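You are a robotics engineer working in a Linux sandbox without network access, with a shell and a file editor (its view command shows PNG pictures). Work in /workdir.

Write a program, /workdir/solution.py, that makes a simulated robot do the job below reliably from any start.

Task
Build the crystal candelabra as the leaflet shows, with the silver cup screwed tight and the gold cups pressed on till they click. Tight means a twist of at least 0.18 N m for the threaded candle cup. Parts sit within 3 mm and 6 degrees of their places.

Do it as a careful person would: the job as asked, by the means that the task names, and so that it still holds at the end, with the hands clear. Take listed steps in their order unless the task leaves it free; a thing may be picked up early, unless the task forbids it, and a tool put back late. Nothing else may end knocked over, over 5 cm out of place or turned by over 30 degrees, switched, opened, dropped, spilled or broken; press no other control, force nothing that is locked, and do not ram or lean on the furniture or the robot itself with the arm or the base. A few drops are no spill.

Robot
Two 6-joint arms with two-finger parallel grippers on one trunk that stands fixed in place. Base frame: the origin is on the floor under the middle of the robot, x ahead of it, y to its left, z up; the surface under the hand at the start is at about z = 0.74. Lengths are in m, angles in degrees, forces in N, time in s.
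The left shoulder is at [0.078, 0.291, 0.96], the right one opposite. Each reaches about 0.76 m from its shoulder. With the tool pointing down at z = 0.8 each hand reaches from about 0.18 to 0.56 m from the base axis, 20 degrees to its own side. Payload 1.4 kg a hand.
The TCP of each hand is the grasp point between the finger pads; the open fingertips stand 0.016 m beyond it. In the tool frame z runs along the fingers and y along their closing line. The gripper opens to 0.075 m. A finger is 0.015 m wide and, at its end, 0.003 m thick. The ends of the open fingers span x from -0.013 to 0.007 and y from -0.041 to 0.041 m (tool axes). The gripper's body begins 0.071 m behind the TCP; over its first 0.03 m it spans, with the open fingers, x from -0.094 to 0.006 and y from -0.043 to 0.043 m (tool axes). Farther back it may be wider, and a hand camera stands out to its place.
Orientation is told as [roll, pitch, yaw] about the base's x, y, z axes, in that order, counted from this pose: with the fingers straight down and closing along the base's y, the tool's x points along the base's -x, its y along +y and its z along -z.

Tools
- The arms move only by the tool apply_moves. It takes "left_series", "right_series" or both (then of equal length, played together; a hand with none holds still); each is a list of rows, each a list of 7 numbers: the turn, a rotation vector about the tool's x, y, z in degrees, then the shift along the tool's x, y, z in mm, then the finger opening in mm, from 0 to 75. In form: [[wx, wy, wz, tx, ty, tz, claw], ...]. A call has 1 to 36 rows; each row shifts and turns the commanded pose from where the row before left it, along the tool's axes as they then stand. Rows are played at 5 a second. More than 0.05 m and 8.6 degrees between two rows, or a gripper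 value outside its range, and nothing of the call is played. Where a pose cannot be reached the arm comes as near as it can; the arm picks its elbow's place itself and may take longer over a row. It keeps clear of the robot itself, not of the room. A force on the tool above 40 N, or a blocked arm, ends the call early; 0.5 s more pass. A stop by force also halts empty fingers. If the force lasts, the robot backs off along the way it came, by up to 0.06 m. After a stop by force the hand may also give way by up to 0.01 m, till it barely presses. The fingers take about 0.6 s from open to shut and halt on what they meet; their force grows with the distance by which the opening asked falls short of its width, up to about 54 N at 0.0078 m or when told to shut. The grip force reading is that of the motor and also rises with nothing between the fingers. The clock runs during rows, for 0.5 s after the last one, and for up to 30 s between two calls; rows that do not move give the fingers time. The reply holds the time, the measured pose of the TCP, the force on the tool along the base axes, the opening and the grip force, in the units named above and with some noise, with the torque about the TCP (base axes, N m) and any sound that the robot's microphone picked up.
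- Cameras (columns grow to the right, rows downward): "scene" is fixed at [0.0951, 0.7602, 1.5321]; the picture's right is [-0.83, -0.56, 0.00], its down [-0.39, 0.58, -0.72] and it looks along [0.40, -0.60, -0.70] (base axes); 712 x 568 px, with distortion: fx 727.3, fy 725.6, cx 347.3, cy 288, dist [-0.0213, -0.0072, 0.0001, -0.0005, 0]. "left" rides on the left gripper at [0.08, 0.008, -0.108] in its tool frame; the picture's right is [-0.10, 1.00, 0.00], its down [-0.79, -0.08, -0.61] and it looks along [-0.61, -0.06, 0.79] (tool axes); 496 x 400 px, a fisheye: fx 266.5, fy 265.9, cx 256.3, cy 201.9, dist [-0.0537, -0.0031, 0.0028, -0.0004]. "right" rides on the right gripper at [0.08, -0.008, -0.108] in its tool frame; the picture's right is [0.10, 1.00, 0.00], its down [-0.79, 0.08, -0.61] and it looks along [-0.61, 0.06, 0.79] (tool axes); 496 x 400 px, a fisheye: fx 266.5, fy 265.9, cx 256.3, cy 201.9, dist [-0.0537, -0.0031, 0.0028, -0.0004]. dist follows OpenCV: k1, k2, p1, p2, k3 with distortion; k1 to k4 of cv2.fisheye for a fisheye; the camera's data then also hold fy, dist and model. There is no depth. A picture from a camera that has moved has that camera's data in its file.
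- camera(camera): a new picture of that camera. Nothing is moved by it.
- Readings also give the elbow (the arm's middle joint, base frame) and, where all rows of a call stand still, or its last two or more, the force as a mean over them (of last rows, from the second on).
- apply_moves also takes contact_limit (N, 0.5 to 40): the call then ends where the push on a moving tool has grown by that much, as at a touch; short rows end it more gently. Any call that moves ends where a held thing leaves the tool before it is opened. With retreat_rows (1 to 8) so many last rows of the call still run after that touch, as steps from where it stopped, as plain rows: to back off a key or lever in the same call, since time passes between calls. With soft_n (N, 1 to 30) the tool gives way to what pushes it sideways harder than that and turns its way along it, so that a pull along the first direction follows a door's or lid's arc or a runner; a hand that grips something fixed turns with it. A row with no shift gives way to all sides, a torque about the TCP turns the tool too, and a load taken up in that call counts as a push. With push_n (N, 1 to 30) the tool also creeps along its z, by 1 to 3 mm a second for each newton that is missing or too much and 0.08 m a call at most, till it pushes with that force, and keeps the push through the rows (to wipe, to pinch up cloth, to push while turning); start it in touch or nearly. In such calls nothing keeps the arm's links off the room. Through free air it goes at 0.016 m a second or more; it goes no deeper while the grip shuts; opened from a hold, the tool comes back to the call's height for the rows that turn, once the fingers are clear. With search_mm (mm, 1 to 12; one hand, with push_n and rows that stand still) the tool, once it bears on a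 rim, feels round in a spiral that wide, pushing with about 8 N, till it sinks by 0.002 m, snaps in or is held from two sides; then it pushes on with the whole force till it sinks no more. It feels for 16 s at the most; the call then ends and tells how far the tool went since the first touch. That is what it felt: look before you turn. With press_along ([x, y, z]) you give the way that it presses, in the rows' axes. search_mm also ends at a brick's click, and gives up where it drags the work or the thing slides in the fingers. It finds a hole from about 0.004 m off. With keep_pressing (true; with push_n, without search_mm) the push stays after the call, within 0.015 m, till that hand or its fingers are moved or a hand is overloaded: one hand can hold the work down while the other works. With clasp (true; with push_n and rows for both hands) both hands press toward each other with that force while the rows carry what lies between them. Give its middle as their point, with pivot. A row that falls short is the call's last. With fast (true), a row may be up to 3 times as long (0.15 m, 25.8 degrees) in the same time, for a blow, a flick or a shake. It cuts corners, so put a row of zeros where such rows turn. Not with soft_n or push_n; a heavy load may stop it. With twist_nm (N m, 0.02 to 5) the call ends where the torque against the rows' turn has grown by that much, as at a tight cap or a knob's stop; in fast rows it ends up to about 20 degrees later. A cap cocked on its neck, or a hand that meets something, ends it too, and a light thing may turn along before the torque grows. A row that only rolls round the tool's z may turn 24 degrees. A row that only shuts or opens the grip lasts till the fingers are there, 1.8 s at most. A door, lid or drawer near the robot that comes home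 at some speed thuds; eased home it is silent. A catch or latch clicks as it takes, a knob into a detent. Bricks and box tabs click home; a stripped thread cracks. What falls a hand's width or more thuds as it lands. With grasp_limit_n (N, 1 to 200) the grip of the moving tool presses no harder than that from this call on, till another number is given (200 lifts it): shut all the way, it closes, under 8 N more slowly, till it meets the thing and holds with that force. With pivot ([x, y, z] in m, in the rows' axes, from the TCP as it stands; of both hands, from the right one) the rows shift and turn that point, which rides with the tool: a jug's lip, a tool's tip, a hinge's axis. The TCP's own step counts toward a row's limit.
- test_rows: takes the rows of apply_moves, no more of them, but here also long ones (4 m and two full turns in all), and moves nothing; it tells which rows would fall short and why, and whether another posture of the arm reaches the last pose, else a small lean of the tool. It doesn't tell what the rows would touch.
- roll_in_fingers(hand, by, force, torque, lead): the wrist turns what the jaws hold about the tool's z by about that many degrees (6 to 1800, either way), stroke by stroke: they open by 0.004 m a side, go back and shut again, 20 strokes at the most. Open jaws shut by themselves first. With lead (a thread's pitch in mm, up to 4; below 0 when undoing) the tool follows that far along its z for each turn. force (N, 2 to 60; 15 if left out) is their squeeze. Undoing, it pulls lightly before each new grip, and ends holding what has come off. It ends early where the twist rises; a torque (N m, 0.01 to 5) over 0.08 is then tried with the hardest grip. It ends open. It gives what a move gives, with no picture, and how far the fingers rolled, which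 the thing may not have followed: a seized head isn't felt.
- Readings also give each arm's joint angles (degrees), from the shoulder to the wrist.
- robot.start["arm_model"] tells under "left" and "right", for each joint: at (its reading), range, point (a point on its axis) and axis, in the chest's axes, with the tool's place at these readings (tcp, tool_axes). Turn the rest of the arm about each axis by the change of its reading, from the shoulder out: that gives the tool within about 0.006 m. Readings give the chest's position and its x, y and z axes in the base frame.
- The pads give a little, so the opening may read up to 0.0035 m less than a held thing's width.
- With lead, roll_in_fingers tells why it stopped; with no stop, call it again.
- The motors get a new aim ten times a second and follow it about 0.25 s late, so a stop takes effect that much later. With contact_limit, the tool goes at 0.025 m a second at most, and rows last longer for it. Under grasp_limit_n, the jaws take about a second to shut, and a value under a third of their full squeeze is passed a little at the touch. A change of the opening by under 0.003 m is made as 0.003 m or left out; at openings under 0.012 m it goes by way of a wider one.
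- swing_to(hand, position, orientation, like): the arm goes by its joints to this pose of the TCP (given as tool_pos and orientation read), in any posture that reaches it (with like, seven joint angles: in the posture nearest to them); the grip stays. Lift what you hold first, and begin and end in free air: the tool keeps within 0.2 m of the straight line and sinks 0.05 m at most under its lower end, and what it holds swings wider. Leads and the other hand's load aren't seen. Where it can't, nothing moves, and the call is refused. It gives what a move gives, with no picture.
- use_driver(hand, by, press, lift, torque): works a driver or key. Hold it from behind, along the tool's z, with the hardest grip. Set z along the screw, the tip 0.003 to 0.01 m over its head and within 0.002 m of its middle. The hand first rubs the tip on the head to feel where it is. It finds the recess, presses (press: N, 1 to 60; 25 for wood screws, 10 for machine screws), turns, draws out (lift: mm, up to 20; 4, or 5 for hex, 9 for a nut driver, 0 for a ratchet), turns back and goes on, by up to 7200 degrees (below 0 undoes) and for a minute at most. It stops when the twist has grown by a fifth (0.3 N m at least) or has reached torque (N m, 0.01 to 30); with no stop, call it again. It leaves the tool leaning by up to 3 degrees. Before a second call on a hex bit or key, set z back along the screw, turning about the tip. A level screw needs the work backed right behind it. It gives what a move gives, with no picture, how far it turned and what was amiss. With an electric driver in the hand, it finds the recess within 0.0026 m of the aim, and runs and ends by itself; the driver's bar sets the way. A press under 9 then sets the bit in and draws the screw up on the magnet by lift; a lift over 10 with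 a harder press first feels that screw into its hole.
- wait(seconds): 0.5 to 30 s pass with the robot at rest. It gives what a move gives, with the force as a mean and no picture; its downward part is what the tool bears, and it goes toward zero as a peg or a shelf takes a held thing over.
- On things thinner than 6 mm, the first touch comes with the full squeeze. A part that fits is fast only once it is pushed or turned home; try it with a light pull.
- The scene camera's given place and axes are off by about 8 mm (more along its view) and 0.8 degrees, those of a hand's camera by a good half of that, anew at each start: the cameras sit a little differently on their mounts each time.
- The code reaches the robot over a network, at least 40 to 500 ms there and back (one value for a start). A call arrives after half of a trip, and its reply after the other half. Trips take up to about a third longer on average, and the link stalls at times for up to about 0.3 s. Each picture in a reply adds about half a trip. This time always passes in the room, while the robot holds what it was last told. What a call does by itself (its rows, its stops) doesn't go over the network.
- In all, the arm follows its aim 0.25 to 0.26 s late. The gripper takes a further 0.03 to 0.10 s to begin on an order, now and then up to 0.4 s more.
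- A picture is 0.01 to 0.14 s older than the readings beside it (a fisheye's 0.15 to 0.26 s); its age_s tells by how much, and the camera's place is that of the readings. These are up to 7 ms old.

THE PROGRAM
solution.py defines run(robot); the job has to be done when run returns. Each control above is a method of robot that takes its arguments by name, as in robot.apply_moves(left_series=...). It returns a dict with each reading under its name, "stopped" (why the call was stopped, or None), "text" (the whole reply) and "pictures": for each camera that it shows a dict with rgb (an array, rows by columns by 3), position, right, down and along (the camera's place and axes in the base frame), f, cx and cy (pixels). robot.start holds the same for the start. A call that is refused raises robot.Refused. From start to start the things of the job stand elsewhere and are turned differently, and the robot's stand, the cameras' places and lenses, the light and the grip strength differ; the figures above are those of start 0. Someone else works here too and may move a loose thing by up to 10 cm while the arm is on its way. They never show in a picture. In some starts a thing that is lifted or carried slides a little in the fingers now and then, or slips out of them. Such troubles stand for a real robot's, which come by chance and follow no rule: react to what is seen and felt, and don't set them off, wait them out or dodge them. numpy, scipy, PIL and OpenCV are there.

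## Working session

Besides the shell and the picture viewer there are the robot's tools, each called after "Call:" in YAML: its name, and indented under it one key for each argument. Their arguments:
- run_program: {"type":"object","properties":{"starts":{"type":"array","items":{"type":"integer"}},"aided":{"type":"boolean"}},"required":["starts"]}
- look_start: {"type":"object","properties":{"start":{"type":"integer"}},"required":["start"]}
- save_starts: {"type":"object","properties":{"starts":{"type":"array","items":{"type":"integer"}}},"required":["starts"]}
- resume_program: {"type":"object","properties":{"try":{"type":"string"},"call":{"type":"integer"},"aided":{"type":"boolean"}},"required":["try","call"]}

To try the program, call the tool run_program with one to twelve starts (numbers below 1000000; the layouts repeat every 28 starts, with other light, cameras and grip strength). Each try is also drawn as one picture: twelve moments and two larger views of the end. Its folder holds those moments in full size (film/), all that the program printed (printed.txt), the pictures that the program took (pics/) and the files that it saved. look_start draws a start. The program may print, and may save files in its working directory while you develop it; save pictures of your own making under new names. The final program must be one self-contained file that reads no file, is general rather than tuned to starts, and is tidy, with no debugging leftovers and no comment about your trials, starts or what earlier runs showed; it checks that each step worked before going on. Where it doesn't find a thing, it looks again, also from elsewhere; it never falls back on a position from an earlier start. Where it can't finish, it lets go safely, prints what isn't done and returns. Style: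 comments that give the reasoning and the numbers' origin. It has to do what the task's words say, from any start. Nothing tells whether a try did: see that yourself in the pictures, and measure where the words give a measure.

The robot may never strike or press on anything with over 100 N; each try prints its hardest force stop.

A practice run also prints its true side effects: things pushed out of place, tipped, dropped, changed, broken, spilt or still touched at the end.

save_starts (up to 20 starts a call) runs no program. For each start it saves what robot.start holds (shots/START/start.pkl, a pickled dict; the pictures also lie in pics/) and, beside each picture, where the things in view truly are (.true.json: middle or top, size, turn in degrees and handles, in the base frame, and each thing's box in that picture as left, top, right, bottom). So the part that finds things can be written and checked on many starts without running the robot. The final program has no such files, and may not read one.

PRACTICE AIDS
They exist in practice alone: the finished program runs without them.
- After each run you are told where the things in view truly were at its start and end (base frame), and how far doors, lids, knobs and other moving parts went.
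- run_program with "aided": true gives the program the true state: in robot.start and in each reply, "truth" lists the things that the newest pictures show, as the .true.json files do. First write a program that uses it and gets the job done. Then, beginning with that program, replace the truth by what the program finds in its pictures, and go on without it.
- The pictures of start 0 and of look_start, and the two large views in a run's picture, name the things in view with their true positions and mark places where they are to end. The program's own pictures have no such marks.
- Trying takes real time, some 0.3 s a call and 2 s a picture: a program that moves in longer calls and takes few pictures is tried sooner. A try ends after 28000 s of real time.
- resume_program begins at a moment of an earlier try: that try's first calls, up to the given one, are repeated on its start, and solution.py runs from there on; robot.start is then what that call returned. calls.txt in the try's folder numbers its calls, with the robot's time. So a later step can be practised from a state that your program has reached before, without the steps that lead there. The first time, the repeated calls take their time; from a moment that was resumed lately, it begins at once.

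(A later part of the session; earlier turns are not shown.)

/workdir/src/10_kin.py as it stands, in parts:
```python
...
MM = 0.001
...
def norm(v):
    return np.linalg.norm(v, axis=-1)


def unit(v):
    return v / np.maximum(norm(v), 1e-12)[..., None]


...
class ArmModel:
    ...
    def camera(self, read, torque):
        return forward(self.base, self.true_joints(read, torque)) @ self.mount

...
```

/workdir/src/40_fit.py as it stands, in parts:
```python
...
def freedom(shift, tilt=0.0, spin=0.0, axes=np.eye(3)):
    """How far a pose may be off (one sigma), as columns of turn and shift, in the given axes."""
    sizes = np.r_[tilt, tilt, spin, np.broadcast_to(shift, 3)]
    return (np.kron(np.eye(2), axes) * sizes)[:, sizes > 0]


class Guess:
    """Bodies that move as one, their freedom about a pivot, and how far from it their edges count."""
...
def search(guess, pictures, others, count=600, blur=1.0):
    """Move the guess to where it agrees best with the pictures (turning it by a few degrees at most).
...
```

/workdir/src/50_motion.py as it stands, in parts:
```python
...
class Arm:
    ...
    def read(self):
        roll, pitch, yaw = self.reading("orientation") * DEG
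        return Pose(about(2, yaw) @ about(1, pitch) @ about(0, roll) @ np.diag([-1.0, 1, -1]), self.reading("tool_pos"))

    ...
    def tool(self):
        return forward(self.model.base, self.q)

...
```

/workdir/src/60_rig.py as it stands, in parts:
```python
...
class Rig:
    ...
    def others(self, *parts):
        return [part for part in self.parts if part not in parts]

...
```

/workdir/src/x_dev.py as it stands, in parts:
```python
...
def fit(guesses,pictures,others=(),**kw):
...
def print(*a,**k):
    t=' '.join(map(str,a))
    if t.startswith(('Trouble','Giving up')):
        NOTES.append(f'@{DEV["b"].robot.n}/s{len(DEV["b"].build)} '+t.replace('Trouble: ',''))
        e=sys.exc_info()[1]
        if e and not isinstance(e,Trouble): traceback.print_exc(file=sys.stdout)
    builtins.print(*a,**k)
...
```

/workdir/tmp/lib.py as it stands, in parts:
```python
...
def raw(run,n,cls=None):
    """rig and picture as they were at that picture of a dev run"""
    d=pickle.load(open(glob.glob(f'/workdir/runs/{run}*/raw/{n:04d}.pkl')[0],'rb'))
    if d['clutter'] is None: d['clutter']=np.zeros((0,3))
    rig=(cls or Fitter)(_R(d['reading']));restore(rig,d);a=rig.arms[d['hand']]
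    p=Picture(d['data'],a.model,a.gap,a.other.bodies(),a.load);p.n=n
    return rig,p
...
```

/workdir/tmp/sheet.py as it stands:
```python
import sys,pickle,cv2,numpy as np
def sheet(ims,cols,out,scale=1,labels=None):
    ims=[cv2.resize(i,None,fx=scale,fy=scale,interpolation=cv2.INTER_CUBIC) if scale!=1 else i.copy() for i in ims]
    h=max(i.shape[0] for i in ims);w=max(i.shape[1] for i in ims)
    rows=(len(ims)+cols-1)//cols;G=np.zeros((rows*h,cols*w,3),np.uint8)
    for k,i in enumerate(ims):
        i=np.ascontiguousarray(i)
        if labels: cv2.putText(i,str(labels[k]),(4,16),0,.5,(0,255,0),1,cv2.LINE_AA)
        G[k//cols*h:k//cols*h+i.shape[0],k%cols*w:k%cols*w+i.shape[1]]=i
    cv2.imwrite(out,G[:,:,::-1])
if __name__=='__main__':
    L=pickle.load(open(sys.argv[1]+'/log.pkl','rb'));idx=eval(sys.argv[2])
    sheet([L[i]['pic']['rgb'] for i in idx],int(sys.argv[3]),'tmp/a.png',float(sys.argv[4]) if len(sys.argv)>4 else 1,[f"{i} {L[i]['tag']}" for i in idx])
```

View /workdir/tmp/a.png

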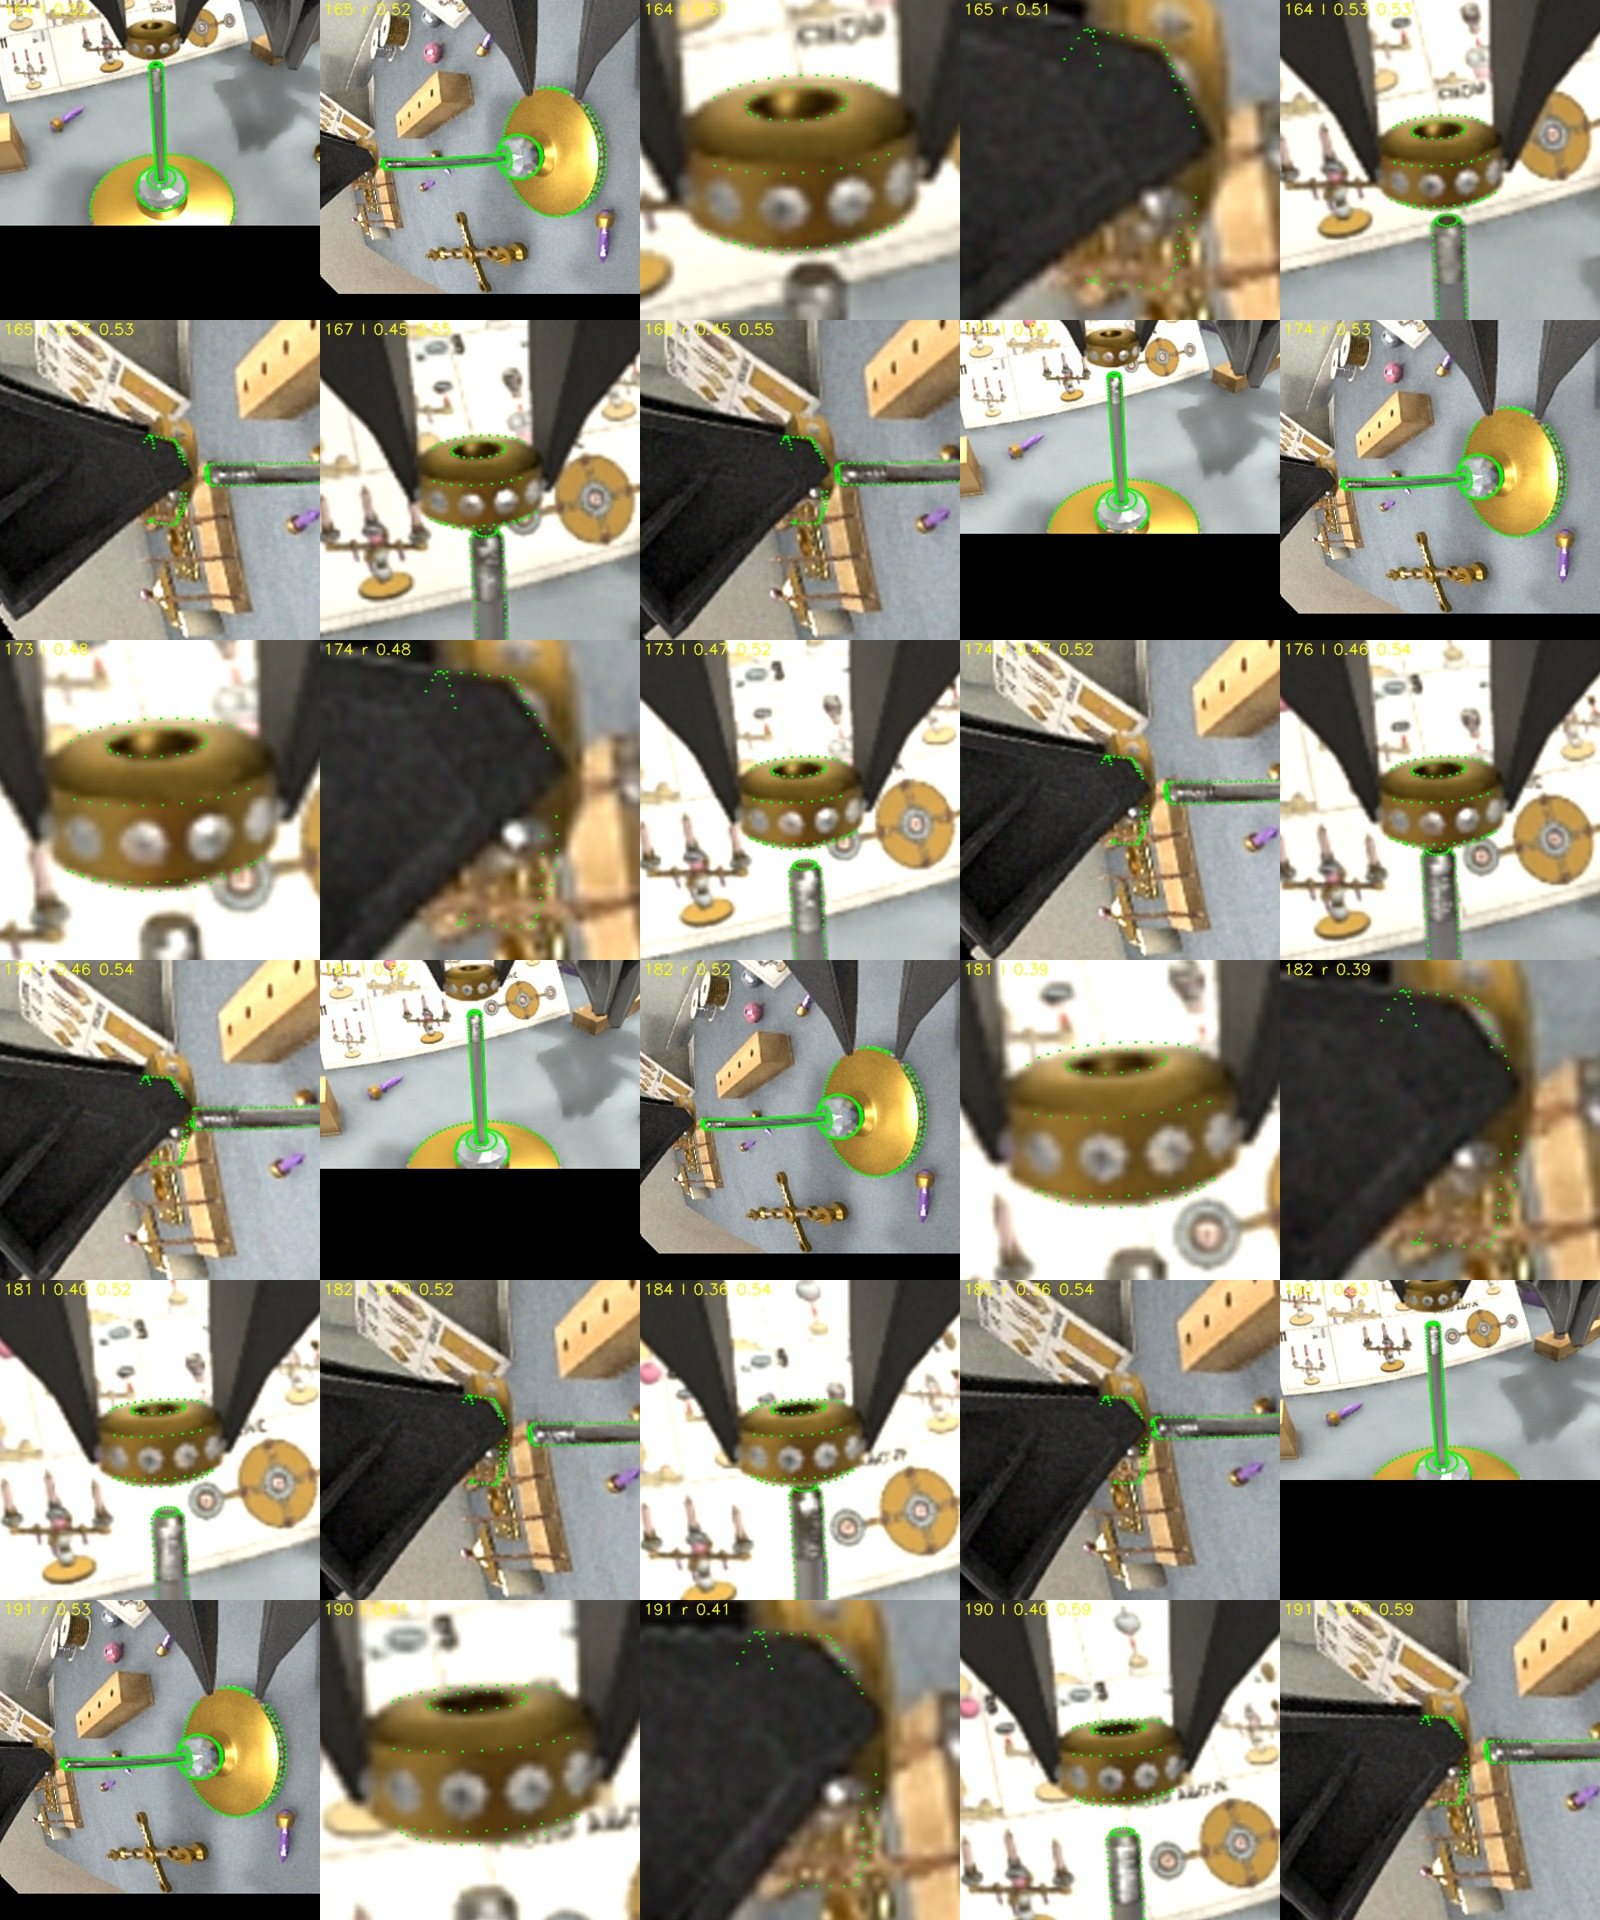

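```bash
cd /workdir; cat src/00_head.py src/20_cam.py src/45_calib.py; sed -n 95,268p src/10_kin.py
```

```text
import collections
import functools
import math

import cv2
import numpy as np
from scipy import ndimage
from scipy.sparse.csgraph import dijkstra
from scipy.spatial import ConvexHull, cKDTree
from scipy.spatial.distance import cdist
from scipy.spatial.transform import Rotation

# ======================================================================================
# Pictures, and the calibration of both arms from them
# ======================================================================================

class Picture:
    """One picture of a hand camera with the camera's true place."""

    def __init__(self, data, model, gap, others=(), load=NO_LOAD):
        self.model, self.hand, self.others = model, model.hand, list(others)
        self.rgb = np.asarray(data["rgb"], np.uint8)
        self.focal = np.array([data["f"], data["fy"]])
        self.middle = np.array([data["cx"], data["cy"]])
        self.bend = np.r_[np.asarray(data["dist"], float)[::-1], 1.0]
        axes = np.array([data["right"], data["down"], data["along"]]).T
        told = Pose(turn(rotvec(axes)), data["position"])
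        self.read = inverse(model.stated, told @ camera_mount(self.hand).inv())
        self.torque = model.torque(self.read, load)
        self.place()
        self.free = self.off_gripper(gap)

    def edges(self):
        return EdgeMap(self.rgb)

    def off_gripper(self, gap):
        """The pixels that show neither the hand's own gripper nor the black rim of the fisheye."""
        lit = cv2.blur(self.rgb.max(2), (3, 3)) > 14
        rows, columns = np.indices(lit.shape)
        centre = np.hypot(columns - self.middle[0], rows - self.middle[1]) < 0.9 * self.focal[0]
        free = cv2.erode((lit | centre).astype(np.uint8), np.ones((9, 9), np.uint8), borderValue=0)
        return self.blank(free, gripper(self.hand, self.tool, gap)[:3])

    def blank(self, mask, bodies):
        """Clear the pixels of a mask that show these bodies, and three more all round."""
        for body in bodies:
            for solid in body.shape.solids:
                local = self.camera.local(body.pose @ solid.creases[0])
                if len(local := local[local[:, 2] > 0]):
                    outline = cv2.convexHull((self.pixels(local) * 4).astype(np.int32))
                    cv2.fillConvexPoly(mask, outline, 0, shift=2)
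                    cv2.polylines(mask, [outline], True, 0, 6, shift=2)
        return mask

    def place(self, nudge=np.zeros(6)):
        """Place the camera by the arm's model, nudged by a small turn and shift."""
        camera = self.model.camera(self.read, self.torque)
        self.camera = Pose(turn(nudge[:3]) @ camera.R, camera.p + nudge[3:])
        self.tool = self.camera @ self.model.mount.inv()

    def pixels(self, local):
        """Pixels of points given in the camera's own axes (OpenCV's fisheye model)."""
        off = np.hypot(local[..., 0], local[..., 1])
        theta = np.arctan2(off, local[..., 2])
        reach = theta * np.polyval(self.bend, np.minimum(theta, 1.4) ** 2) / np.maximum(off, 1e-9)
        return self.middle + self.focal * local[..., :2] * reach[..., None]

    def project(self, points):
        return self.pixels(self.camera.local(points))

    def local_rays(self, pixels):
        xy = (pixels - self.middle) / self.focal
        theta = reach = np.maximum(norm(xy), 1e-9)
        for _ in range(8):
            theta = reach / np.polyval(self.bend, theta**2)
        return np.concatenate([xy * (np.sin(theta) / reach)[..., None], np.cos(theta)[..., None]], -1)

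    def rays(self, pixels):
        return self.local_rays(pixels) @ self.camera.R.T

    def on_level(self, pixels, z):
        rays = self.rays(pixels)
        return self.camera.p + rays * ((z - self.camera.p[2]) / np.minimum(rays[..., 2], -1e-3))[..., None]


def find_features(picture):
    """SIFT points off the gripper, as rays in the camera's axes and unit descriptors."""
    grey = cv2.cvtColor(picture.rgb, cv2.COLOR_RGB2GRAY)
    mask = cv2.erode(picture.free.astype(np.uint8), np.ones((9, 9), np.uint8))
    points, looks = cv2.SIFT_create(contrastThreshold=0.02).detectAndCompute(grey, mask)
    if len(points) < 2:
        return np.zeros((0, 3)), np.zeros((0, 128), np.float32)
    # Large blobs shift with the viewpoint. OpenCV's SIFT reads a quarter pixel too far.
    small = np.array([p.size < 6 for p in points])
    rays = picture.local_rays(np.array([p.pt for p in points]) - 0.25)
    return rays[small], np.sqrt(looks / looks.sum(1, keepdims=True))[small]


def match_features(a, b):
    """Index pairs that choose each other clearly and agree on one relative camera pose."""
    (rays_a, looks_a), (rays_b, looks_b) = a, b
    none = np.zeros((0, 2), int)
    if min(len(rays_a), len(rays_b)) < 15:
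        return none
    alike = looks_a @ looks_b.T
    best = alike.argmax(1)
    second, first = (1 - np.partition(alike, -2, axis=1)[:, -2:]).T
    i = np.nonzero((alike.argmax(0)[best] == np.arange(len(best))) & (first < 0.64 * second))[0]
    if len(i) < 15:
        return none
    u, v = rays_a[i], rays_b[best[i]]
    _, good = cv2.findEssentialMat(u[:, :2] / u[:, 2:], v[:, :2] / v[:, 2:], np.eye(3), cv2.RANSAC, 0.999, 0.004)
    return none if good is None or good.sum() < 15 else np.c_[i, best[i]][good[:, 0] > 0]


class Calibration:
    """Bundle adjustment of the arms' errors on whatever points the pictures share."""

    # What the model leaves unexplained in a single picture (play in the joints).
    PLAY = np.r_[[0.07 * DEG] * 3, [0.15 * MM] * 3]

    def __init__(self, models):
        self.models, self.pictures, self.features, self.matches = models, [], [], []

    def add(self, picture):
        features = find_features(picture)
        self.matches += [(len(self.features), k, match_features(features, known))
                         for k, known in enumerate(self.features)]
        self.pictures.append(picture)
        self.features.append(features)

    def tracks(self):
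        """Chains of matched points, one per picture at most, as (picture, track, ray) arrays."""
        chain = {}
        for i, k, pairs in sorted(self.matches, key=lambda m: -len(m[2])):
            for a, b in pairs.tolist():
                one, two = chain.setdefault((i, a), {i: a}), chain.setdefault((k, b), {k: b})
                if one is not two and not one.keys() & two.keys():
                    one.update(two)
                    chain.update({seen: one for seen in two.items()})
        chains = [c for c in {id(c): c for c in chain.values()}.values() if len(c) >= 3]
        seen = [(i, n, self.features[i][0][a]) for n, c in enumerate(chains) for i, a in c.items()]
        if len(chains) < 100:
            raise Trouble("the pictures share too few points to calibrate the arms")
        return [np.array(column) for column in zip(*seen)]

    def solve(self, rough=20.0):
        """Fit the errors; `rough` is how many pixels the present model may be off."""
        shot, track, local = self.tracks()
        count, points, each = len(self.pictures), track.max() + 1, len(ArmModel.USUAL)
        focal = self.pictures[0].focal[0]
        nudges, weight, far = np.zeros((count, 6)), np.ones(len(shot)), np.ones(len(shot))
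        prior = np.r_[ArmModel.SCATTER, ArmModel.SCATTER, np.tile(self.PLAY, count)] ** -2.0

        def total(index, size, values):
            out = np.zeros((size,) + values.shape[1:])
            np.add.at(out, index, values)
            return out

        # The tolerance shrinks step by step, so that wrong matches drop out as the model improves.
        for tolerance in np.r_[np.geomspace(rough, 0.7, 14), [0.7] * 4]:
            eye = np.array([p.camera.p for p in self.pictures])[shot]
            ray = np.einsum("nij,nj->ni", np.array([p.camera.R for p in self.pictures])[shot], local)
            for _ in range(2):
                across = (np.eye(3) - ray[:, :, None] * ray[:, None]) * (weight / far**2)[:, None, None]
                place = np.linalg.solve(total(track, points, across) + 1e-9 * np.eye(3),
                                        total(track, points, across @ eye[..., None]))[..., 0]
                far = np.maximum(norm(place[track] - eye), 0.1)
            to = unit(place[track] - eye)
            miss = (to - ray) * focal
            weight = (1 + (norm(miss) / tolerance) ** 2) ** -2.0 * (far > 0.1) + 1e-6
            by_point = (np.eye(3) - to[:, :, None] * to[:, None]) * (focal / far)[:, None, None]
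            J = np.concatenate([skew(ray) * focal, -by_point, by_point], 2)
            weighted = J.transpose(0, 2, 1) * (weight * 2 / tolerance**2)[:, None, None]
            H, g = weighted @ J, (weighted @ miss[..., None])[..., 0]
            # Eliminate the points (Schur complement), which leaves six unknowns a picture.
            cross = np.zeros((count, 6, points, 3))
            cross[shot, :, track] = H[:, :6, 6:]
            inner = np.linalg.inv(total(track, points, H[:, 6:, 6:]) + 0.01 * np.eye(3))
            through = (cross.reshape(-1, points, 3).transpose(1, 0, 2) @ inner).transpose(1, 0, 2).reshape(6 * count, -1)
            S = -through @ cross.reshape(6 * count, -1).T
            b = total(shot, count, g[:, :6]).ravel() - through @ total(track, points, g[:, 6:]).ravel()
            T = np.c_[np.zeros((6 * count, 2 * each)), np.eye(6 * count)]
            for i, (picture, own) in enumerate(zip(self.pictures, total(shot, count, H[:, :6, :6]))):
                rows, first = slice(6 * i, 6 * i + 6), each * HANDS.index(picture.hand)
                S[rows, rows] += own
                T[rows, first:first + each] = picture.model.camera_slopes(picture.read, picture.torque)
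            now = np.concatenate([self.models[h].errors - ArmModel.USUAL for h in HANDS] + [nudges.ravel()])
            step = -np.linalg.solve(T.T @ S @ T + np.diag(prior), T.T @ b + prior * now)
            for k, hand in enumerate(HANDS):
                self.models[hand].set(self.models[hand].errors + step[each * k:each * (k + 1)])
            nudges += step[2 * each:].reshape(-1, 6)
            for picture, nudge in zip(self.pictures, nudges):
                picture.place(nudge)
        self.nudges = nudges
        self.support = np.bincount(shot, norm(miss) < 1, count)
        self.points = place[np.bincount(track, norm(miss) < 0.7, points) >= 4]
        return float(np.median(norm(miss)))


    def __getitem__(self, index):
        count = np.broadcast_shapes(self.R.shape[:-2], self.p.shape[:-1])
        return Pose(np.broadcast_to(self.R, count + (3, 3))[index], np.broadcast_to(self.p, count + (3,))[index])

    @staticmethod
    def stack(poses):
        return Pose([pose.R for pose in poses], [pose.p for pose in poses])

    def inv(self):
        back = self.R.swapaxes(-1, -2)
        return Pose(back, -apply(back, self.p))

    def local(self, points):
        return (points - self.p) @ self.R if self.R.ndim == 2 else apply(self.R.swapaxes(-1, -2), points - self.p)

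    def shifted(self, shift):
        return Pose(self.R, self.p + shift)

    def turned(self, R, pivot):
        return Pose(R @ self.R, pivot + apply(R, self.p - pivot))

    def minus(self, other):
        """The turn and the shift (base axes) that lead from the other pose to this one."""
        return np.r_[rotvec(self.R @ other.R.T), self.p - other.p]

    def plus(self, move):
        return Pose(turn(move[..., :3]) @ self.R, self.p + move[..., 3:])

    @property
    def axis(self):
        return self.R[..., 2]


# ======================================================================================
# The arms. The link lengths are those of robot.start["arm_model"], turned back to the
# posture with the upper arm upright and the forearm and fingers pointing ahead; the six
# angles here count from that posture, with the same signs for both arms.
# ======================================================================================

LINKS = np.array([[0, 0, 0], [0.02, 0, 0], [0, 0, 0.264], [0.245, 0, 0.06], [0.074, 0, 0], [0, 0, 0]])
JOINT_AXES = (2, 1, 1, 1, 2, 0)
TOOL_AXES = np.array([[0.0, 0, 1], [0, 1, 0], [-1, 0, 0]])
WRIST = np.array([-0.044, 0, -0.1663])  # where the last two joint axes cross, in the tool frame
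LOWEST = np.array([-148, -88, -88, -88, -88, -118]) * DEG
HIGHEST = np.array([148, 118, 85, 88, 88, 118]) * DEG
# How stiffly the joints follow their command (N m per rad), from their lag under a known weight.
STIFFNESS = np.array([400, 400, 450, 14, 12, 10])
NO_LOAD = np.zeros(6)
# Rough mass (kg) and its middle for the links from the upper arm on. They only shape the sag,
# whose size the calibration finds.
LINK_MASSES = ((1.5, (0, 0, 0.13)), (1.0, (0.125, 0, 0.05)), (0.45, (0.055, 0, 0.04)),
               (0.4, (0.035, 0, 0)), (0.65, (0.065, 0, 0)))


def stated_base(hand):
    """The arm's first axis, at the height of its shoulder."""
    return Pose(np.eye(3), [0.06, 0.3 * SIDE[hand], 0.96])


def link_frames(base, q):
    """Origins (..., 6, 3) and axes (..., 6, 3, 3) of the links at joint angles q (..., 6)."""
    R, p = base.R, base.p + np.zeros(q.shape[:-1] + (3,))
    origins, axes = [], []
    for k in range(6):
        p = p + R @ LINKS[k]
        R = R @ about(JOINT_AXES[k], q[..., k])
        origins.append(p)
        axes.append(R)
    return np.stack(origins, -2), np.stack(axes, -3)


def forward(base, q):
    origins, axes = link_frames(base, q)
    R = axes[..., 5, :, :] @ TOOL_AXES
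    return Pose(R, origins[..., 5, :] - R @ WRIST)


def inverse(base, tool):
    """Joint angles (elbow up) for one or many tool poses; NaN where out of reach."""
    w = base.local(tool.p + tool.R @ WRIST)
    yaw = np.arctan2(w[..., 1], w[..., 0])
    L = about(2, -yaw) @ base.R.T @ tool.R @ TOOL_AXES.T
    pitch = np.arctan2(-L[..., 2, 0], L[..., 0, 0])
    x = np.hypot(w[..., 0], w[..., 1]) - LINKS[1, 0] - LINKS[4, 0] * np.cos(pitch)
    z = w[..., 2] + LINKS[4, 0] * np.sin(pitch)
    upper, fore, far = LINKS[2, 2], norm(LINKS[3]), np.hypot(x, z)
    with np.errstate(invalid="ignore"):
        lift = np.arctan2(x, z) - np.arccos((upper**2 + far**2 - fore**2) / (2 * upper * far))
        elbow = math.pi - np.arccos((upper**2 + fore**2 - far**2) / (2 * upper * fore))
    elbow = elbow - math.atan2(LINKS[3, 0], LINKS[3, 2])
    return np.stack([yaw, lift, elbow, pitch - lift - elbow, np.arcsin(np.clip(L[..., 1, 0], -1, 1)),
                     np.arctan2(-L[..., 1, 2], L[..., 1, 1])], -1)


def joint_axes(axes):
    return np.stack([axes[..., k, :, JOINT_AXES[k]] for k in range(6)], -2)


def gravity_torque(base, q):
    origins, axes = link_frames(base, q)
    along, torque = joint_axes(axes), np.zeros(q.shape)
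    for k, (mass, middle) in enumerate(LINK_MASSES, 1):
        lever = (origins[..., k, :] + axes[..., k, :, :] @ middle)[..., None, :] - origins[..., :k + 1, :]
        torque[..., :k + 1] += (along[..., :k + 1, :] * np.cross(lever, -9.81 * mass * UP)).sum(-1)
    return torque


def load_torque(base, q, load):
    """The joint torques from a load: a force on the hand (base axes) and where it acts (tool frame)."""
    origins, axes = link_frames(base, q)
    lever = (forward(base, q) @ load[3:])[..., None, :] - origins
    return (joint_axes(axes) * np.cross(lever, load[:3])).sum(-1)


def camera_mount(hand):
    """The camera's stated place in the tool frame (axes: right, down, along)."""
    s = SIDE[hand]
    along, right = unit(np.array([-0.609, -0.0597 * s, 0.791])), np.array([-0.0975 * s, 0.9952, 0])
    down = unit(np.cross(along, right))
    return Pose(np.stack([np.cross(down, along), down, along], 1), [0.08, 0.008 * s, -0.108])


class ArmModel:
    """Where an arm truly is for its readings.

    The joints read with an offset and give under the arm's weight, the camera sits off its mount
    and the arm off its stand. `errors` holds 6 offsets, 6 sags (rad per N m), the mount's turn
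    and shift, and the stand's turn and shift.
    """

    # Usual values and scatter of these errors, from fits to a few hundred pictures.
    USUAL = np.r_[np.zeros(6), np.array([0, 0.035, 0.04, 0.3, 0.8, 0]) * DEG, np.zeros(6),
                  0, -1.15 * DEG, 0, 4 * MM, 0, -5.5 * MM]
    SCATTER = np.r_[np.array([0.5, 0.5, 0.5, 2, 2, 3]) * DEG, np.array([1e-3, 0.01, 0.01, 0.05, 0.2, 1e-3]) * DEG,
                    [0.3 * DEG] * 3, 6 * MM, 2.5 * MM, 6 * MM, [0.3 * DEG] * 3, [5 * MM] * 3]

    def __init__(self, hand):
        self.hand, self.stated = hand, stated_base(hand)
        self.set(self.USUAL.copy())

    def set(self, errors):
        mount = camera_mount(self.hand)
        self.errors = errors
        self.mount = Pose(turn(errors[12:15]) @ mount.R, mount.p + errors[15:18])
        self.base = Pose(turn(errors[18:21]), self.stated.p + errors[21:24])

    def torque(self, q, load):
        return gravity_torque(self.base, q) + load_torque(self.base, q, load)

    def true_joints(self, read, torque):
        return read + self.errors[:6] + self.errors[6:12] * torque

    def read_joints(self, true, load):
        read = true - self.errors[:6]
        return read - self.errors[6:12] * self.torque(read, load)

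    def camera(self, read, torque):
        return forward(self.base, self.true_joints(read, torque)) @ self.mount

    def camera_slopes(self, read, torque):
        """How the camera turns and shifts (6 rows, base axes) with each of the errors."""
        origins, axes = link_frames(self.base, self.true_joints(read, torque))
        along, tool, eye = joint_axes(axes), axes[5] @ TOOL_AXES, self.camera(read, torque).p
        joints = np.c_[along, np.cross(along, eye - origins)].T
        zero, one = np.zeros((3, 3)), np.eye(3)
        return np.c_[joints, joints * torque, np.r_[tool, zero], np.r_[zero, tool],
                     np.r_[one, -skew(eye - self.base.p)], np.r_[zero, one]]

    def slack(self, q):
        """How far the true angles q are from the nearest joint stop; negative when out of reach."""
        read = q - self.errors[:6]
        return np.nan_to_num(np.minimum(read - LOWEST, HIGHEST - read).min(-1), nan=-1.0)
```

```bash
cd /workdir; cat src/50_motion.py
```

```text
# ======================================================================================
# Keeping clear of things, and moving an arm
# ======================================================================================

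class Obstacles:
    """Surface dots to keep clear of, sorted into cells so that most can be ruled out at once."""

    def __init__(self, dots):
        dots = np.concatenate([[(0, 0, -1.0)], *dots])
        cells, index, self.counts = np.unique(np.floor(dots / (16 * MM)) @ [1, 1e3, 1e6],
                                              return_inverse=True, return_counts=True)
        self.dots, self.firsts = dots[np.argsort(index)], np.cumsum(self.counts) - self.counts
        low, high = np.minimum.reduceat(self.dots, self.firsts), np.maximum.reduceat(self.dots, self.firsts)
        self.centres, self.radii = (low + high) / 2, norm(high - low) / 2

    def gap(self, body, within):
        """The body's distance from the dots at each of its poses, told only up to `within`."""
        poses = body.pose[...]
        gaps, middles, reach = np.full(len(poses.p), within), poses @ body.shape.middle, body.shape.radius + within
        beyond = np.maximum(middles.min(0, initial=9) - self.centres, self.centres - middles.max(0, initial=-9)).max(1)
        cells = np.nonzero(beyond < self.radii + reach)[0]
        pose, cell = np.nonzero(cdist(middles, self.centres[cells]) < self.radii[cells] + reach)
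        cell = cells[cell]
        rough = body.shape.distance(poses[pose].local(self.centres[cell]))
        np.minimum.at(gaps, pose, rough + self.radii[cell])
        near = (rough - self.radii[cell] < gaps[pose]) & (gaps[pose] > 0)
        pose, cell = pose[near], cell[near]
        counts = self.counts[cell]
        dot = np.repeat(self.firsts[cell] - np.cumsum(counts) + counts, counts) + np.arange(counts.sum())
        pose = np.repeat(pose, counts)
        np.minimum.at(gaps, pose, body.shape.distance(poses[pose].local(self.dots[dot])))
        return gaps


def height(body):
    """How far the body's lowest point is above the table."""
    return body.pose.p[..., 2] + (body.pose.R[..., 2, :] @ body.shape.hull.T).min(-1) - TABLE


def off_trunk(body):
    """How far a body is from where the controller would hold it off the robot itself.

    Postures that it refuses come within about 0.025 m of a bench (x up to 0.153, z up to 0.855) or of
    the arms' stands on it (0.054 m round each first axis, z up to 1.005).
    """
    x, y, z = np.moveaxis(body.pose.p[..., None, :] + body.shape.corners @ body.pose.R.swapaxes(-1, -2), -1, 0)
    stand = np.hypot(np.maximum(np.hypot(x - 0.06, np.abs(y) - 0.3) - 0.054, 0), np.maximum(z - 1.005, 0))
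    return np.minimum(np.hypot(np.maximum(x - 0.153, 0), np.maximum(z - 0.855, 0)), stand).min(-1) - 0.022


def ways_out(tool):
    """Directions in which an open hand may leave what stands between its fingers."""
    level = unit(tool.axis * [1, 1, 0] - 0.01 * tool.R[:, 0])
    return unit(np.array([-tool.axis, UP - tool.axis, UP, -level, 0.3 * UP - level]))


def joint_line(a, b, step):
    """Postures from a (left out) to b, so that no part of the arm moves much more than a step between two."""
    count = max(1, math.ceil(norm((b - a) * JOINT_LEVERS) / step))
    return a + (b - a) * (np.arange(1, count + 1) / count)[:, None]


JOINT_LEVERS = np.array([0.5, 0.5, 0.45, 0.25, 0.2, 0.14])  # about how far the hand is from each axis


class Arm:
    """One arm in true coordinates, with the part that it holds."""

    def __init__(self, rig, hand):
        self.rig, self.hand, self.model = rig, hand, ArmModel(hand)
        self.aim, self.claw = self.read, 75 * MM
        # The part in the fingers, its pose in the tool frame, the grip that was meant, and the gap that it gave.
        self.held = self.in_hand = self.grip = self.width = None
        self.load = NO_LOAD  # what the command makes up for

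    @property
    def other(self):
        return self.rig.arms[OTHER[self.hand]]

    def reading(self, name):
        return np.asarray(self.rig.reading[f"{self.hand}_{name}"], float)

    @property
    def read(self):
        roll, pitch, yaw = self.reading("orientation") * DEG
        return Pose(about(2, yaw) @ about(1, pitch) @ about(0, roll) @ np.diag([-1.0, 1, -1]), self.reading("tool_pos"))

    @property
    def q(self):
        read = inverse(self.model.stated, self.read)
        return self.model.true_joints(read, self.model.torque(read, self.load))

    @property
    def tool(self):
        return forward(self.model.base, self.q)

    @property
    def gap(self):
        return float(self.reading("finger_gap"))

    def joints(self, tool):
        return inverse(self.model.base, tool)

    def bodies(self, q=None, gap=None):
        """Fingers, palm, camera and links, now or at the given postures."""
        q = self.q if q is None else q
        origins, axes = link_frames(self.model.base, q)
        links = [Body(shape, Pose(axes[..., k, :, :], origins[..., k, :])) for k, shape in LINK_SHAPES.items()]
        gap = gap if gap is not None else self.gap if self.held else self.claw
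        return gripper(self.hand, forward(self.model.base, q), gap) + links

    def clearance(self, q, obstacles, gap=None, cargo=None, within=0.03, table=True):
        """For each posture, how far the arm and its cargo (a body in the tool frame) are from table and obstacles."""
        bodies = self.bodies(q, gap)
        if cargo:
            bodies.append(Body(cargo.shape, forward(self.model.base, q) @ cargo.pose))
        clear = np.minimum.reduce([height(body) for body in bodies if table] + [np.full(len(q), within)]
                                  + [off_trunk(body) for body in bodies[:4] + bodies[6:]])
        for body in bodies:
            live = np.nonzero(clear > 0)[0]
            clear[live] = np.minimum(clear[live], obstacles.gap(Body(body.shape, body.pose[live]), within))
        return clear

    @property
    def cargo(self):
        return self.held and Body(self.held.shape, self.in_hand)

    def has_room(self, q, obstacles, margin):
        """Whether the arm can take all of these postures, and keeps a margin from things in them."""
        q = q.reshape(-1, 6)
        return self.model.slack(q).min() > 1 * DEG and self.clearance(q, obstacles, cargo=self.cargo).min() > margin

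    def route(self, goal, obstacles, margin=18 * MM):
        """A free way to a posture: straight if it can be, else over a roadmap whose legs are checked on demand."""
        if self.model.slack(goal) < -0.5 * DEG:
            raise NoWay(f"out of reach of the {self.hand} arm")
        ends = np.array([self.q, goal])
        room = self.clearance(ends, obstacles, cargo=self.cargo)
        room -= 0.3 * np.abs(room)

        def free(q):
            # Near an end that is itself close to something, the margin is only built up gradually.
            need = (room + cdist(q * JOINT_LEVERS, ends * JOINT_LEVERS) ** 2 / 1.5).min(1)
            return self.clearance(q, obstacles, cargo=self.cargo, within=margin) >= np.minimum(need, margin)

        nodes, random = ends, np.random.default_rng(0)
        blocked, known = {}, set()
        for spread in (0, 0.15, 0.3, 0.6):
            if spread:
                more = ends[0] + (ends[1] - ends[0]) * random.uniform(-0.1, 1.1, (150, 1)).clip(0, 1)
                more += random.normal(0, spread, more.shape) - np.array([0, 1, 0.5, -1, 0, 0]) * spread
                # The way out of a tight place is mostly straight back or up.
                for tool in (forward(self.model.base, end) for end in ends if len(nodes) == 2):
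                    out = ways_out(tool)[:, None] * np.array([0.03, 0.06, 0.11])[:, None]
                    more = np.r_[self.joints(tool.shifted(np.r_[out.reshape(-1, 3), out[:, 2] + 0.1 * UP])), more]
                more = more[self.model.slack(more) > 1 * DEG]
                nodes = np.r_[nodes, more[free(more)][:80]]
            cost, hands = cdist(nodes * JOINT_LEVERS, nodes * JOINT_LEVERS) + 0.05, forward(self.model.base, nodes).p
            legs, news = hands - hands[:, None], list(blocked.items())
            for _ in range(80):
                # Legs that take the hand past a place where another leg was blocked are tried later.
                for (i, k), place in news:
                    share = np.clip((legs * (place - hands)[:, None]).sum(2) / (norm(legs) ** 2 + 1e-9), 0, 1)
                    cost += 0.08 * np.exp(-(norm((hands - place)[:, None] + share[..., None] * legs) / 0.04) ** 2)
                    cost[i, k] = cost[k, i] = np.inf
                before, path = dijkstra(cost, indices=1, return_predecessors=True)[1], [0]
                if before[0] < 0:
                    break
                while path[-1] != 1:
                    path.append(before[path[-1]])
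                for leg in zip(path, path[1:]):
                    if leg not in known:
                        line = joint_line(nodes[leg[0]], nodes[leg[1]], 12 * MM)
                        if len(hits := line[~free(line)]):
                            news = [(leg, forward(self.model.base, hits[len(hits) // 2]).p)]
                            blocked.update(news)
                            break
                    known.add(leg)
                else:
                    return nodes[path]
        if margin > 10 * MM:
            return self.route(goal, obstacles, 7 * MM)
        raise NoWay(f"no free way for the {self.hand} arm")

    def rows(self, aims):
        """Rows that take the commanded pose through these poses."""
        return [[*np.r_[rotvec(last.R.T @ aim.R) / DEG, last.local(aim.p) / MM].tolist(), float(np.clip(self.claw / MM, 0, 75))]
                for last, aim in zip([self.aim] + aims, aims)]

    def play(self, aims, **options):
        """Command these poses in turn; returns why the move was stopped, if it was."""
        for some in (aims[first:first + 36] for first in range(0, len(aims), 36)):
            stopped = self.rig.call("apply_moves", **{f"{self.hand}_series": self.rows(some)}, **options)
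            if not stopped and "out of reach" in self.rig.reading["text"]:
                stopped = "held back by its reach"
            self.aim = self.command(self.q, self.load) if stopped else some[-1]
            if stopped and self.held:
                self.rig.call("wait", seconds=1)  # if the part is gone, the fingers shut meanwhile
            self.rig.check_hands()
            if stopped:
                return stopped
        return None

    def command(self, q, load):
        """What to ask of the soft joints so that they come to rest at q under this load."""
        lead = load_torque(self.model.base, q, load) / STIFFNESS
        return forward(self.model.stated, self.model.read_joints(q, load) - lead)

    @property
    def lag(self):
        """How far the tool trails its command for other reasons than its load: friction, or a touch."""
        return self.aim.minus(self.command(self.q, self.load))

    def follow(self, nodes):
        """Travel through these postures, at some two thirds of what a row may do."""
        # The commanded pose is only known by adding up rows; on average it has no lag.
        self.aim = self.aim.plus(-0.3 * self.lag)
        legs = [joint_line(a, b, 2 * MM) for a, b in zip(nodes, nodes[1:])]
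        corners = np.cumsum([len(leg) for leg in legs]) - 1
        dense, aims, last = self.command(np.concatenate(legs), self.load), [], self.aim
        for k in range(corners[-1] + 1):
            move = dense[k].minus(last)
            if k in corners or norm(move[:3]) > 7 * DEG or norm(move[3:]) > 35 * MM:
                aims.append(last := dense[k])
        if stopped := self.play(aims + [last]):
            raise Trouble(f"the {self.hand} arm was {stopped}")

    def line(self, start, goal, step=10 * MM):
        """Postures on the straight line from one tool pose (left out) to another."""
        move = goal.minus(start)
        count = max(1, math.ceil(norm(move[3:]) / step), math.ceil(norm(move[:3]) / (5 * DEG)))
        return self.joints(start.plus(move * (np.arange(1, count + 1) / count)[:, None]))

    def glide(self, goal, step=10 * MM, load=None):
        """Move the tool straight to a pose, keeping its present lag; a new load is taken up first."""
        lag, load, aims = self.lag, self.load if load is None else load, []
        ramp = int(norm(load[:3] - self.load[:3]) / 3)
        for k in range(ramp):
            force = self.load[:3] + (load[:3] - self.load[:3]) * (k + 1) / (ramp + 1)
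            aims.append(self.command(self.q, np.r_[force, load[3:]]).plus(lag))
        q = self.line(self.tool, goal, step)
        if self.model.slack(q).min() < -1 * DEG:
            raise Trouble(f"out of reach of the {self.hand} arm")
        line, self.load = self.command(q, load).plus(lag), load
        return self.play(aims + [line[k] for k in [*range(len(q)), -1]])

    def settle(self, goal, within=1 * MM, tries=3):
        """Work off what friction has left of a move."""
        for _ in range(tries):
            if norm(goal.p - self.tool.p) < within:
                break
            self.glide(goal)

    def weight(self, share=1.0):
        """The load of the part in the fingers."""
        weight, middle = WEIGHTS[self.held.shape]
        return np.r_[-UP * weight * share, self.in_hand @ (UP * middle * MM)]

    def relax(self):
        """Stop pressing on whatever the hand touches."""
        self.aim = self.command(self.q, self.load)

    def set_claw(self, opening, **options):
        self.claw = opening
        return self.play([self.aim], **options)
```

```bash
cd /workdir/tmp; export OMP_NUM_THREADS=1 OPENBLAS_NUM_THREADS=1; cat chk.py lay.py; cat > g1.py <<'P'
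from lib import *
import re,sys
for run in sys.argv[1:]:
    L=open(glob.glob(f'/workdir/runs/{run}/printed.txt')[0]).read()
    pairs=[]
    for m in re.finditer(r'fit@\[(\d+), (\d+)\] ([a-z ]+) s=([\d.]+) n=\d+ d=\[[^\]]*\] r=\[[^\]]*\]; (foot|cross arm|silver cup|gold cup) s',L):
        if m[3] not in('foot',): pairs.append((int(m[1]),int(m[2]),m[3],float(m[4])))
    last=None;print(run)
    for a,b,name,s in pairs:
        rig,p=raw(run,b)
        arm=rig.arms[p.hand].other
        if not arm.held: continue
        if last==(name,arm.hand) and b-lb<12: lb=b;continue
        last=(name,arm.hand);lb=b
        fingers=p.others[:2];keep=p.others;p.others=keep[2:]
        g=Guess(fingers,freedom(3*MM),arm.tool.p,70*MM)
        t=time.time()
        search(g,[p],rig.parts,800,1.5);g2=Guess(fingers,freedom(1.5*MM),arm.tool.p,70*MM);fit([g2],[p],rig.parts,play=0.1)
        d=g.centre-g.pivot+g2.centre-g2.pivot
        view=unit(arm.tool.p-p.camera.p)
        print(f'  {b} {name[:10]:10s} {arm.hand[0]} s={s:.2f} fingers s={g2.score:.2f} n={g2.seen:.0f} d={d/MM} across={norm(d-view*(d@view))/MM:.1f} along={d@view/MM:.1f} t={time.time()-t:.2f}')
P
python3 g1.py 039_start7 039_start10 038_start1
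```

```text
from sv import *
for s in range(28):
    rig=world(s,pictures=False)
    L=pickle.load(open(sorted(glob.glob(f'/workdir/runs/*_start{s}/survey.pkl'))[-1],'rb'));T={}
    for e in L:
        for t in e['truth'] or []: T[(t['name'],tuple(np.round(np.array(t['centre'])/.004)))]=t
    T=list(T.values());bad=[]
    for t in T:
        d=[norm(np.array(t['centre'])[:2]-p.middle[:2]) for p in rig.parts if NAMES[t['name']] is p.shape]
        if not d or min(d)>.02: bad.append((t["name"],t["centre"][:2],round(min(d,default=9),3)))
    print(s,len(rig.parts),len(T),bad,' '.join(f'{p.shape.name[:4]}{p.score:.2f}' for p in rig.parts if p.score<.25))
import json,pickle,numpy as np,collections
def things(s):
    T={}
    for c in ['scene','left','right']:
        for t in json.load(open(f'shots/{s}/pics/000_{c}.true.json'))['things']:
            T[(t['name'],tuple(t['centre']))]=t
    return list(T.values())
if __name__=='__main__':
  by=collections.defaultdict(list)
  for s in range(28):
    T=things(s)
    d=pickle.load(open(f'shots/{s}/start.pkl','rb'))
    g=lambda n:[t for t in T if t['name']==n]
    print(s,len(T),'foot',[(t['centre'],t['yaw']) for t in g('candelabra foot')],'arm',[(t['centre'][:2],t['yaw']) for t in g('cross arm')],'cam',np.round(d['pictures']['scene']['position'],2),round(d['pictures']['scene']['f']),d['pictures']['scene']['rgb'].shape[:2],round(d['pictures']['left']['f']),d['pictures']['left']['rgb'].shape[:2],d['pictures']['left']['model'],d['chest position'])
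    for t in T: by[t['name']].append(t['centre']+[t['tilt']]+t['size'])
  for n,v in by.items():
    v=np.array(v);print(n,len(v),v.min(0),v.max(0))
039_start7
  128 large ball l s=0.55 fingers s=0.23 n=425 d=[-0.83 -1.02  6.79] across=6.6 along=-2.1 t=0.10
  156 spacer rin l s=0.55 fingers s=0.35 n=382 d=[4.75 0.93 0.76] across=4.7 along=1.5 t=0.09
  271 large ball l s=0.44 fingers s=0.27 n=594 d=[0.44 1.05 4.24] across=4.4 along=0.5 t=0.06
  299 cross arm  l s=0.49 fingers s=0.27 n=440 d=[-0.52  0.05  6.11] across=6.1 along=0.3 t=0.12
  328 drop       l s=0.51 fingers s=0.36 n=467 d=[-1.29  0.65  3.42] across=3.6 along=0.8 t=0.08
  368 drop       l s=0.41 fingers s=0.28 n=430 d=[0.44 0.23 6.45] across=6.4 along=-0.5 t=0.07
  405 drop       r s=0.50 fingers s=0.57 n=166 d=[-0.1  -1.87  2.39] across=2.7 along=1.4 t=0.05
  456 drop       l s=0.54 fingers s=0.29 n=309 d=[-1.75 -5.44  3.17] across=5.3 along=-3.9 t=0.07
  480 small ball l s=0.55 fingers s=0.24 n=467 d=[-0.78  4.74  4.95] across=6.0 along=3.4 t=0.07
  505 drip dish  r s=0.37 fingers s=0.23 n=565 d=[0.66 1.78 3.98] across=4.2 along=-1.5 t=0.07
  548 drip dish  l s=0.45 fingers s=0.36 n=304 d=[ 0.95 -0.57  2.78] across=2.8 along=-1.0 t=0.06
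  573 drip dish  l s=0.49 fingers s=0.16 n=435 d=[ 1.89  3.27 -1.35] across=1.2 along=3.8 t=0.05
  597 silver cup r s=0.55 fingers s=0.26 n=397 d=[-2.59  1.87  5.32] across=4.5 along=-4.3 t=0.08
  675 gold cup   l s=0.54 fingers s=0.35 n=298 d=[ 0.13 -4.13  2.66] across=2.2 along=-4.4 t=0.07
  721 gold cup   l s=0.47 fingers s=0.27 n=212 d=[ 0.92 -4.54 -0.69] across=2.4 along=-4.0 t=0.05
  754 candle     r s=0.51 fingers s=0.00 n=0 d=[0. 0. 0.] across=0.0 along=0.0 t=0.03
  784 candle     l s=0.45 fingers s=0.26 n=472 d=[-3.36  0.1   5.91] across=6.8 along=0.0 t=0.08
  810 candle     r s=0.51 fingers s=0.52 n=148 d=[0.47 1.35 2.52] across=2.8 along=-0.8 t=0.05
039_start10
  151 large ball r s=0.42 fingers s=0.29 n=418 d=[ 1.52 -0.65  6.46] across=6.6 along=0.8 t=0.06
  179 spacer rin r s=0.39 fingers s=0.32 n=384 d=[ 6.25 -2.27 -0.11] across=5.9 along=3.1 t=0.06
  323 large ball l s=0.49 fingers s=0.23 n=431 d=[4.18 2.63 1.97] across=3.1 along=4.3 t=0.07
  372 cross arm  l s=0.49 fingers s=0.29 n=384 d=[-1.87  6.1   0.81] across=4.4 along=4.7 t=0.06
  399 drop       l s=0.39 fingers s=0.26 n=773 d=[-1.11  2.88  5.4 ] across=6.2 along=0.7 t=0.06
  422 drop       l s=0.50 fingers s=0.36 n=324 d=[-0.74  1.07  3.21] across=3.4 along=0.4 t=0.07
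  448 drop       r s=0.32 fingers s=0.29 n=311 d=[-6.43 -1.93  5.16] across=6.7 along=-5.1 t=0.07
  472 drop       l s=0.44 fingers s=0.24 n=253 d=[-1.18  0.3   0.67] across=1.0 along=1.0 t=0.05
  496 small ball l s=0.51 fingers s=0.23 n=378 d=[2.57 1.79 3.67] across=4.4 along=2.1 t=0.07
  524 drip dish  r s=0.35 fingers s=0.19 n=565 d=[ 1.85 -3.97  4.31] across=5.3 along=3.1 t=0.06
  550 drip dish  r s=0.38 fingers s=0.25 n=454 d=[ 3.6   3.48 -1.37] across=4.6 along=-2.4 t=0.05
  577 drip dish  l s=0.41 fingers s=0.21 n=472 d=[1.14 0.85 1.86] across=2.1 along=1.0 t=0.05
  616 silver cup l s=0.49 fingers s=0.25 n=490 d=[ 2.3  -0.26  5.33] across=5.7 along=1.0 t=0.06
  685 gold cup   r s=0.48 fingers s=0.25 n=537 d=[ 3.75 -0.86  2.77] across=4.0 along=2.5 t=0.06
  739 gold cup   l s=0.51 fingers s=0.16 n=475 d=[-1.6  -2.16  2.98] across=3.4 along=-2.1 t=0.06
  772 candle     r s=0.49 fingers s=0.25 n=349 d=[ 5.22 -6.68  2.35] across=3.9 along=7.9 t=0.06
  800 candle     r s=0.57 fingers s=0.31 n=591 d=[ 4.37 -0.2   2.24] across=4.3 along=2.5 t=0.06
  825 candle     r s=0.59 fingers s=0.29 n=542 d=[0.58 2.32 3.92] across=3.9 along=-2.5 t=0.06
038_start1
  129 large ball l s=0.47 fingers s=0.31 n=397 d=[4.32 1.15 1.2 ] across=4.2 along=2.0 t=0.05
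  155 spacer rin r s=0.42 fingers s=0.21 n=530 d=[ 0.16 -0.09  5.23] across=5.2 along=-0.0 t=0.06
  184 large ball l s=0.31 fingers s=0.21 n=471 d=[2.62 4.26 2.45] across=3.6 along=4.2 t=0.05
  214 cross arm  l s=0.47 fingers s=0.42 n=674 d=[ 1.25 -4.55  0.92] across=1.9 along=-4.4 t=0.08
  263 drop       l s=0.47 fingers s=0.24 n=444 d=[-0.39  2.27  5.8 ] across=6.0 along=1.8 t=0.06
  301 drop       r s=0.57 fingers s=0.33 n=494 d=[1.47 2.38 3.78] across=4.7 along=-0.5 t=0.06
  347 drop       l s=0.42 fingers s=0.24 n=497 d=[-1.62 -4.2   1.99] across=2.5 along=-4.3 t=0.05
  393 drop       l s=0.44 fingers s=0.39 n=416 d=[-3.39 -1.26  1.03] across=2.2 along=-3.0 t=0.06
  420 small ball l s=0.41 fingers s=0.27 n=642 d=[4.06 4.18 1.17] across=3.5 along=4.8 t=0.06
  449 drip dish  r s=0.40 fingers s=0.24 n=490 d=[1.77 2.66 4.16] across=4.6 along=-2.5 t=0.07
  479 drip dish  l s=0.36 fingers s=0.24 n=492 d=[1.76 1.57 3.18] across=3.7 along=1.3 t=0.07
  508 drip dish  l s=0.34 fingers s=0.21 n=532 d=[1.14 0.8  3.61] across=3.9 along=0.3 t=0.07
  607 silver cup l s=0.46 fingers s=0.26 n=581 d=[ 1.91 -2.74  2.84] across=3.6 along=-2.6 t=0.06
  681 gold cup   r s=0.54 fingers s=0.27 n=452 d=[0.29 0.57 3.01] across=3.1 along=-0.1 t=0.06
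  727 gold cup   l s=0.48 fingers s=0.27 n=308 d=[ 1.96 -2.74 -0.26] across=3.3 along=-0.8 t=0.05
  760 candle     r s=0.41 fingers s=0.26 n=546 d=[ 1.23 -2.2   4.36] across=4.0 along=3.0 t=0.06
  785 candle     r s=0.59 fingers s=0.22 n=630 d=[-0.34  4.84  2.56] across=4.3 along=-3.4 t=0.06
  810 candle     r s=0.49 fingers s=0.36 n=509 d=[0.94 2.15 3.22] across=3.7 along=-1.5 t=0.06
```

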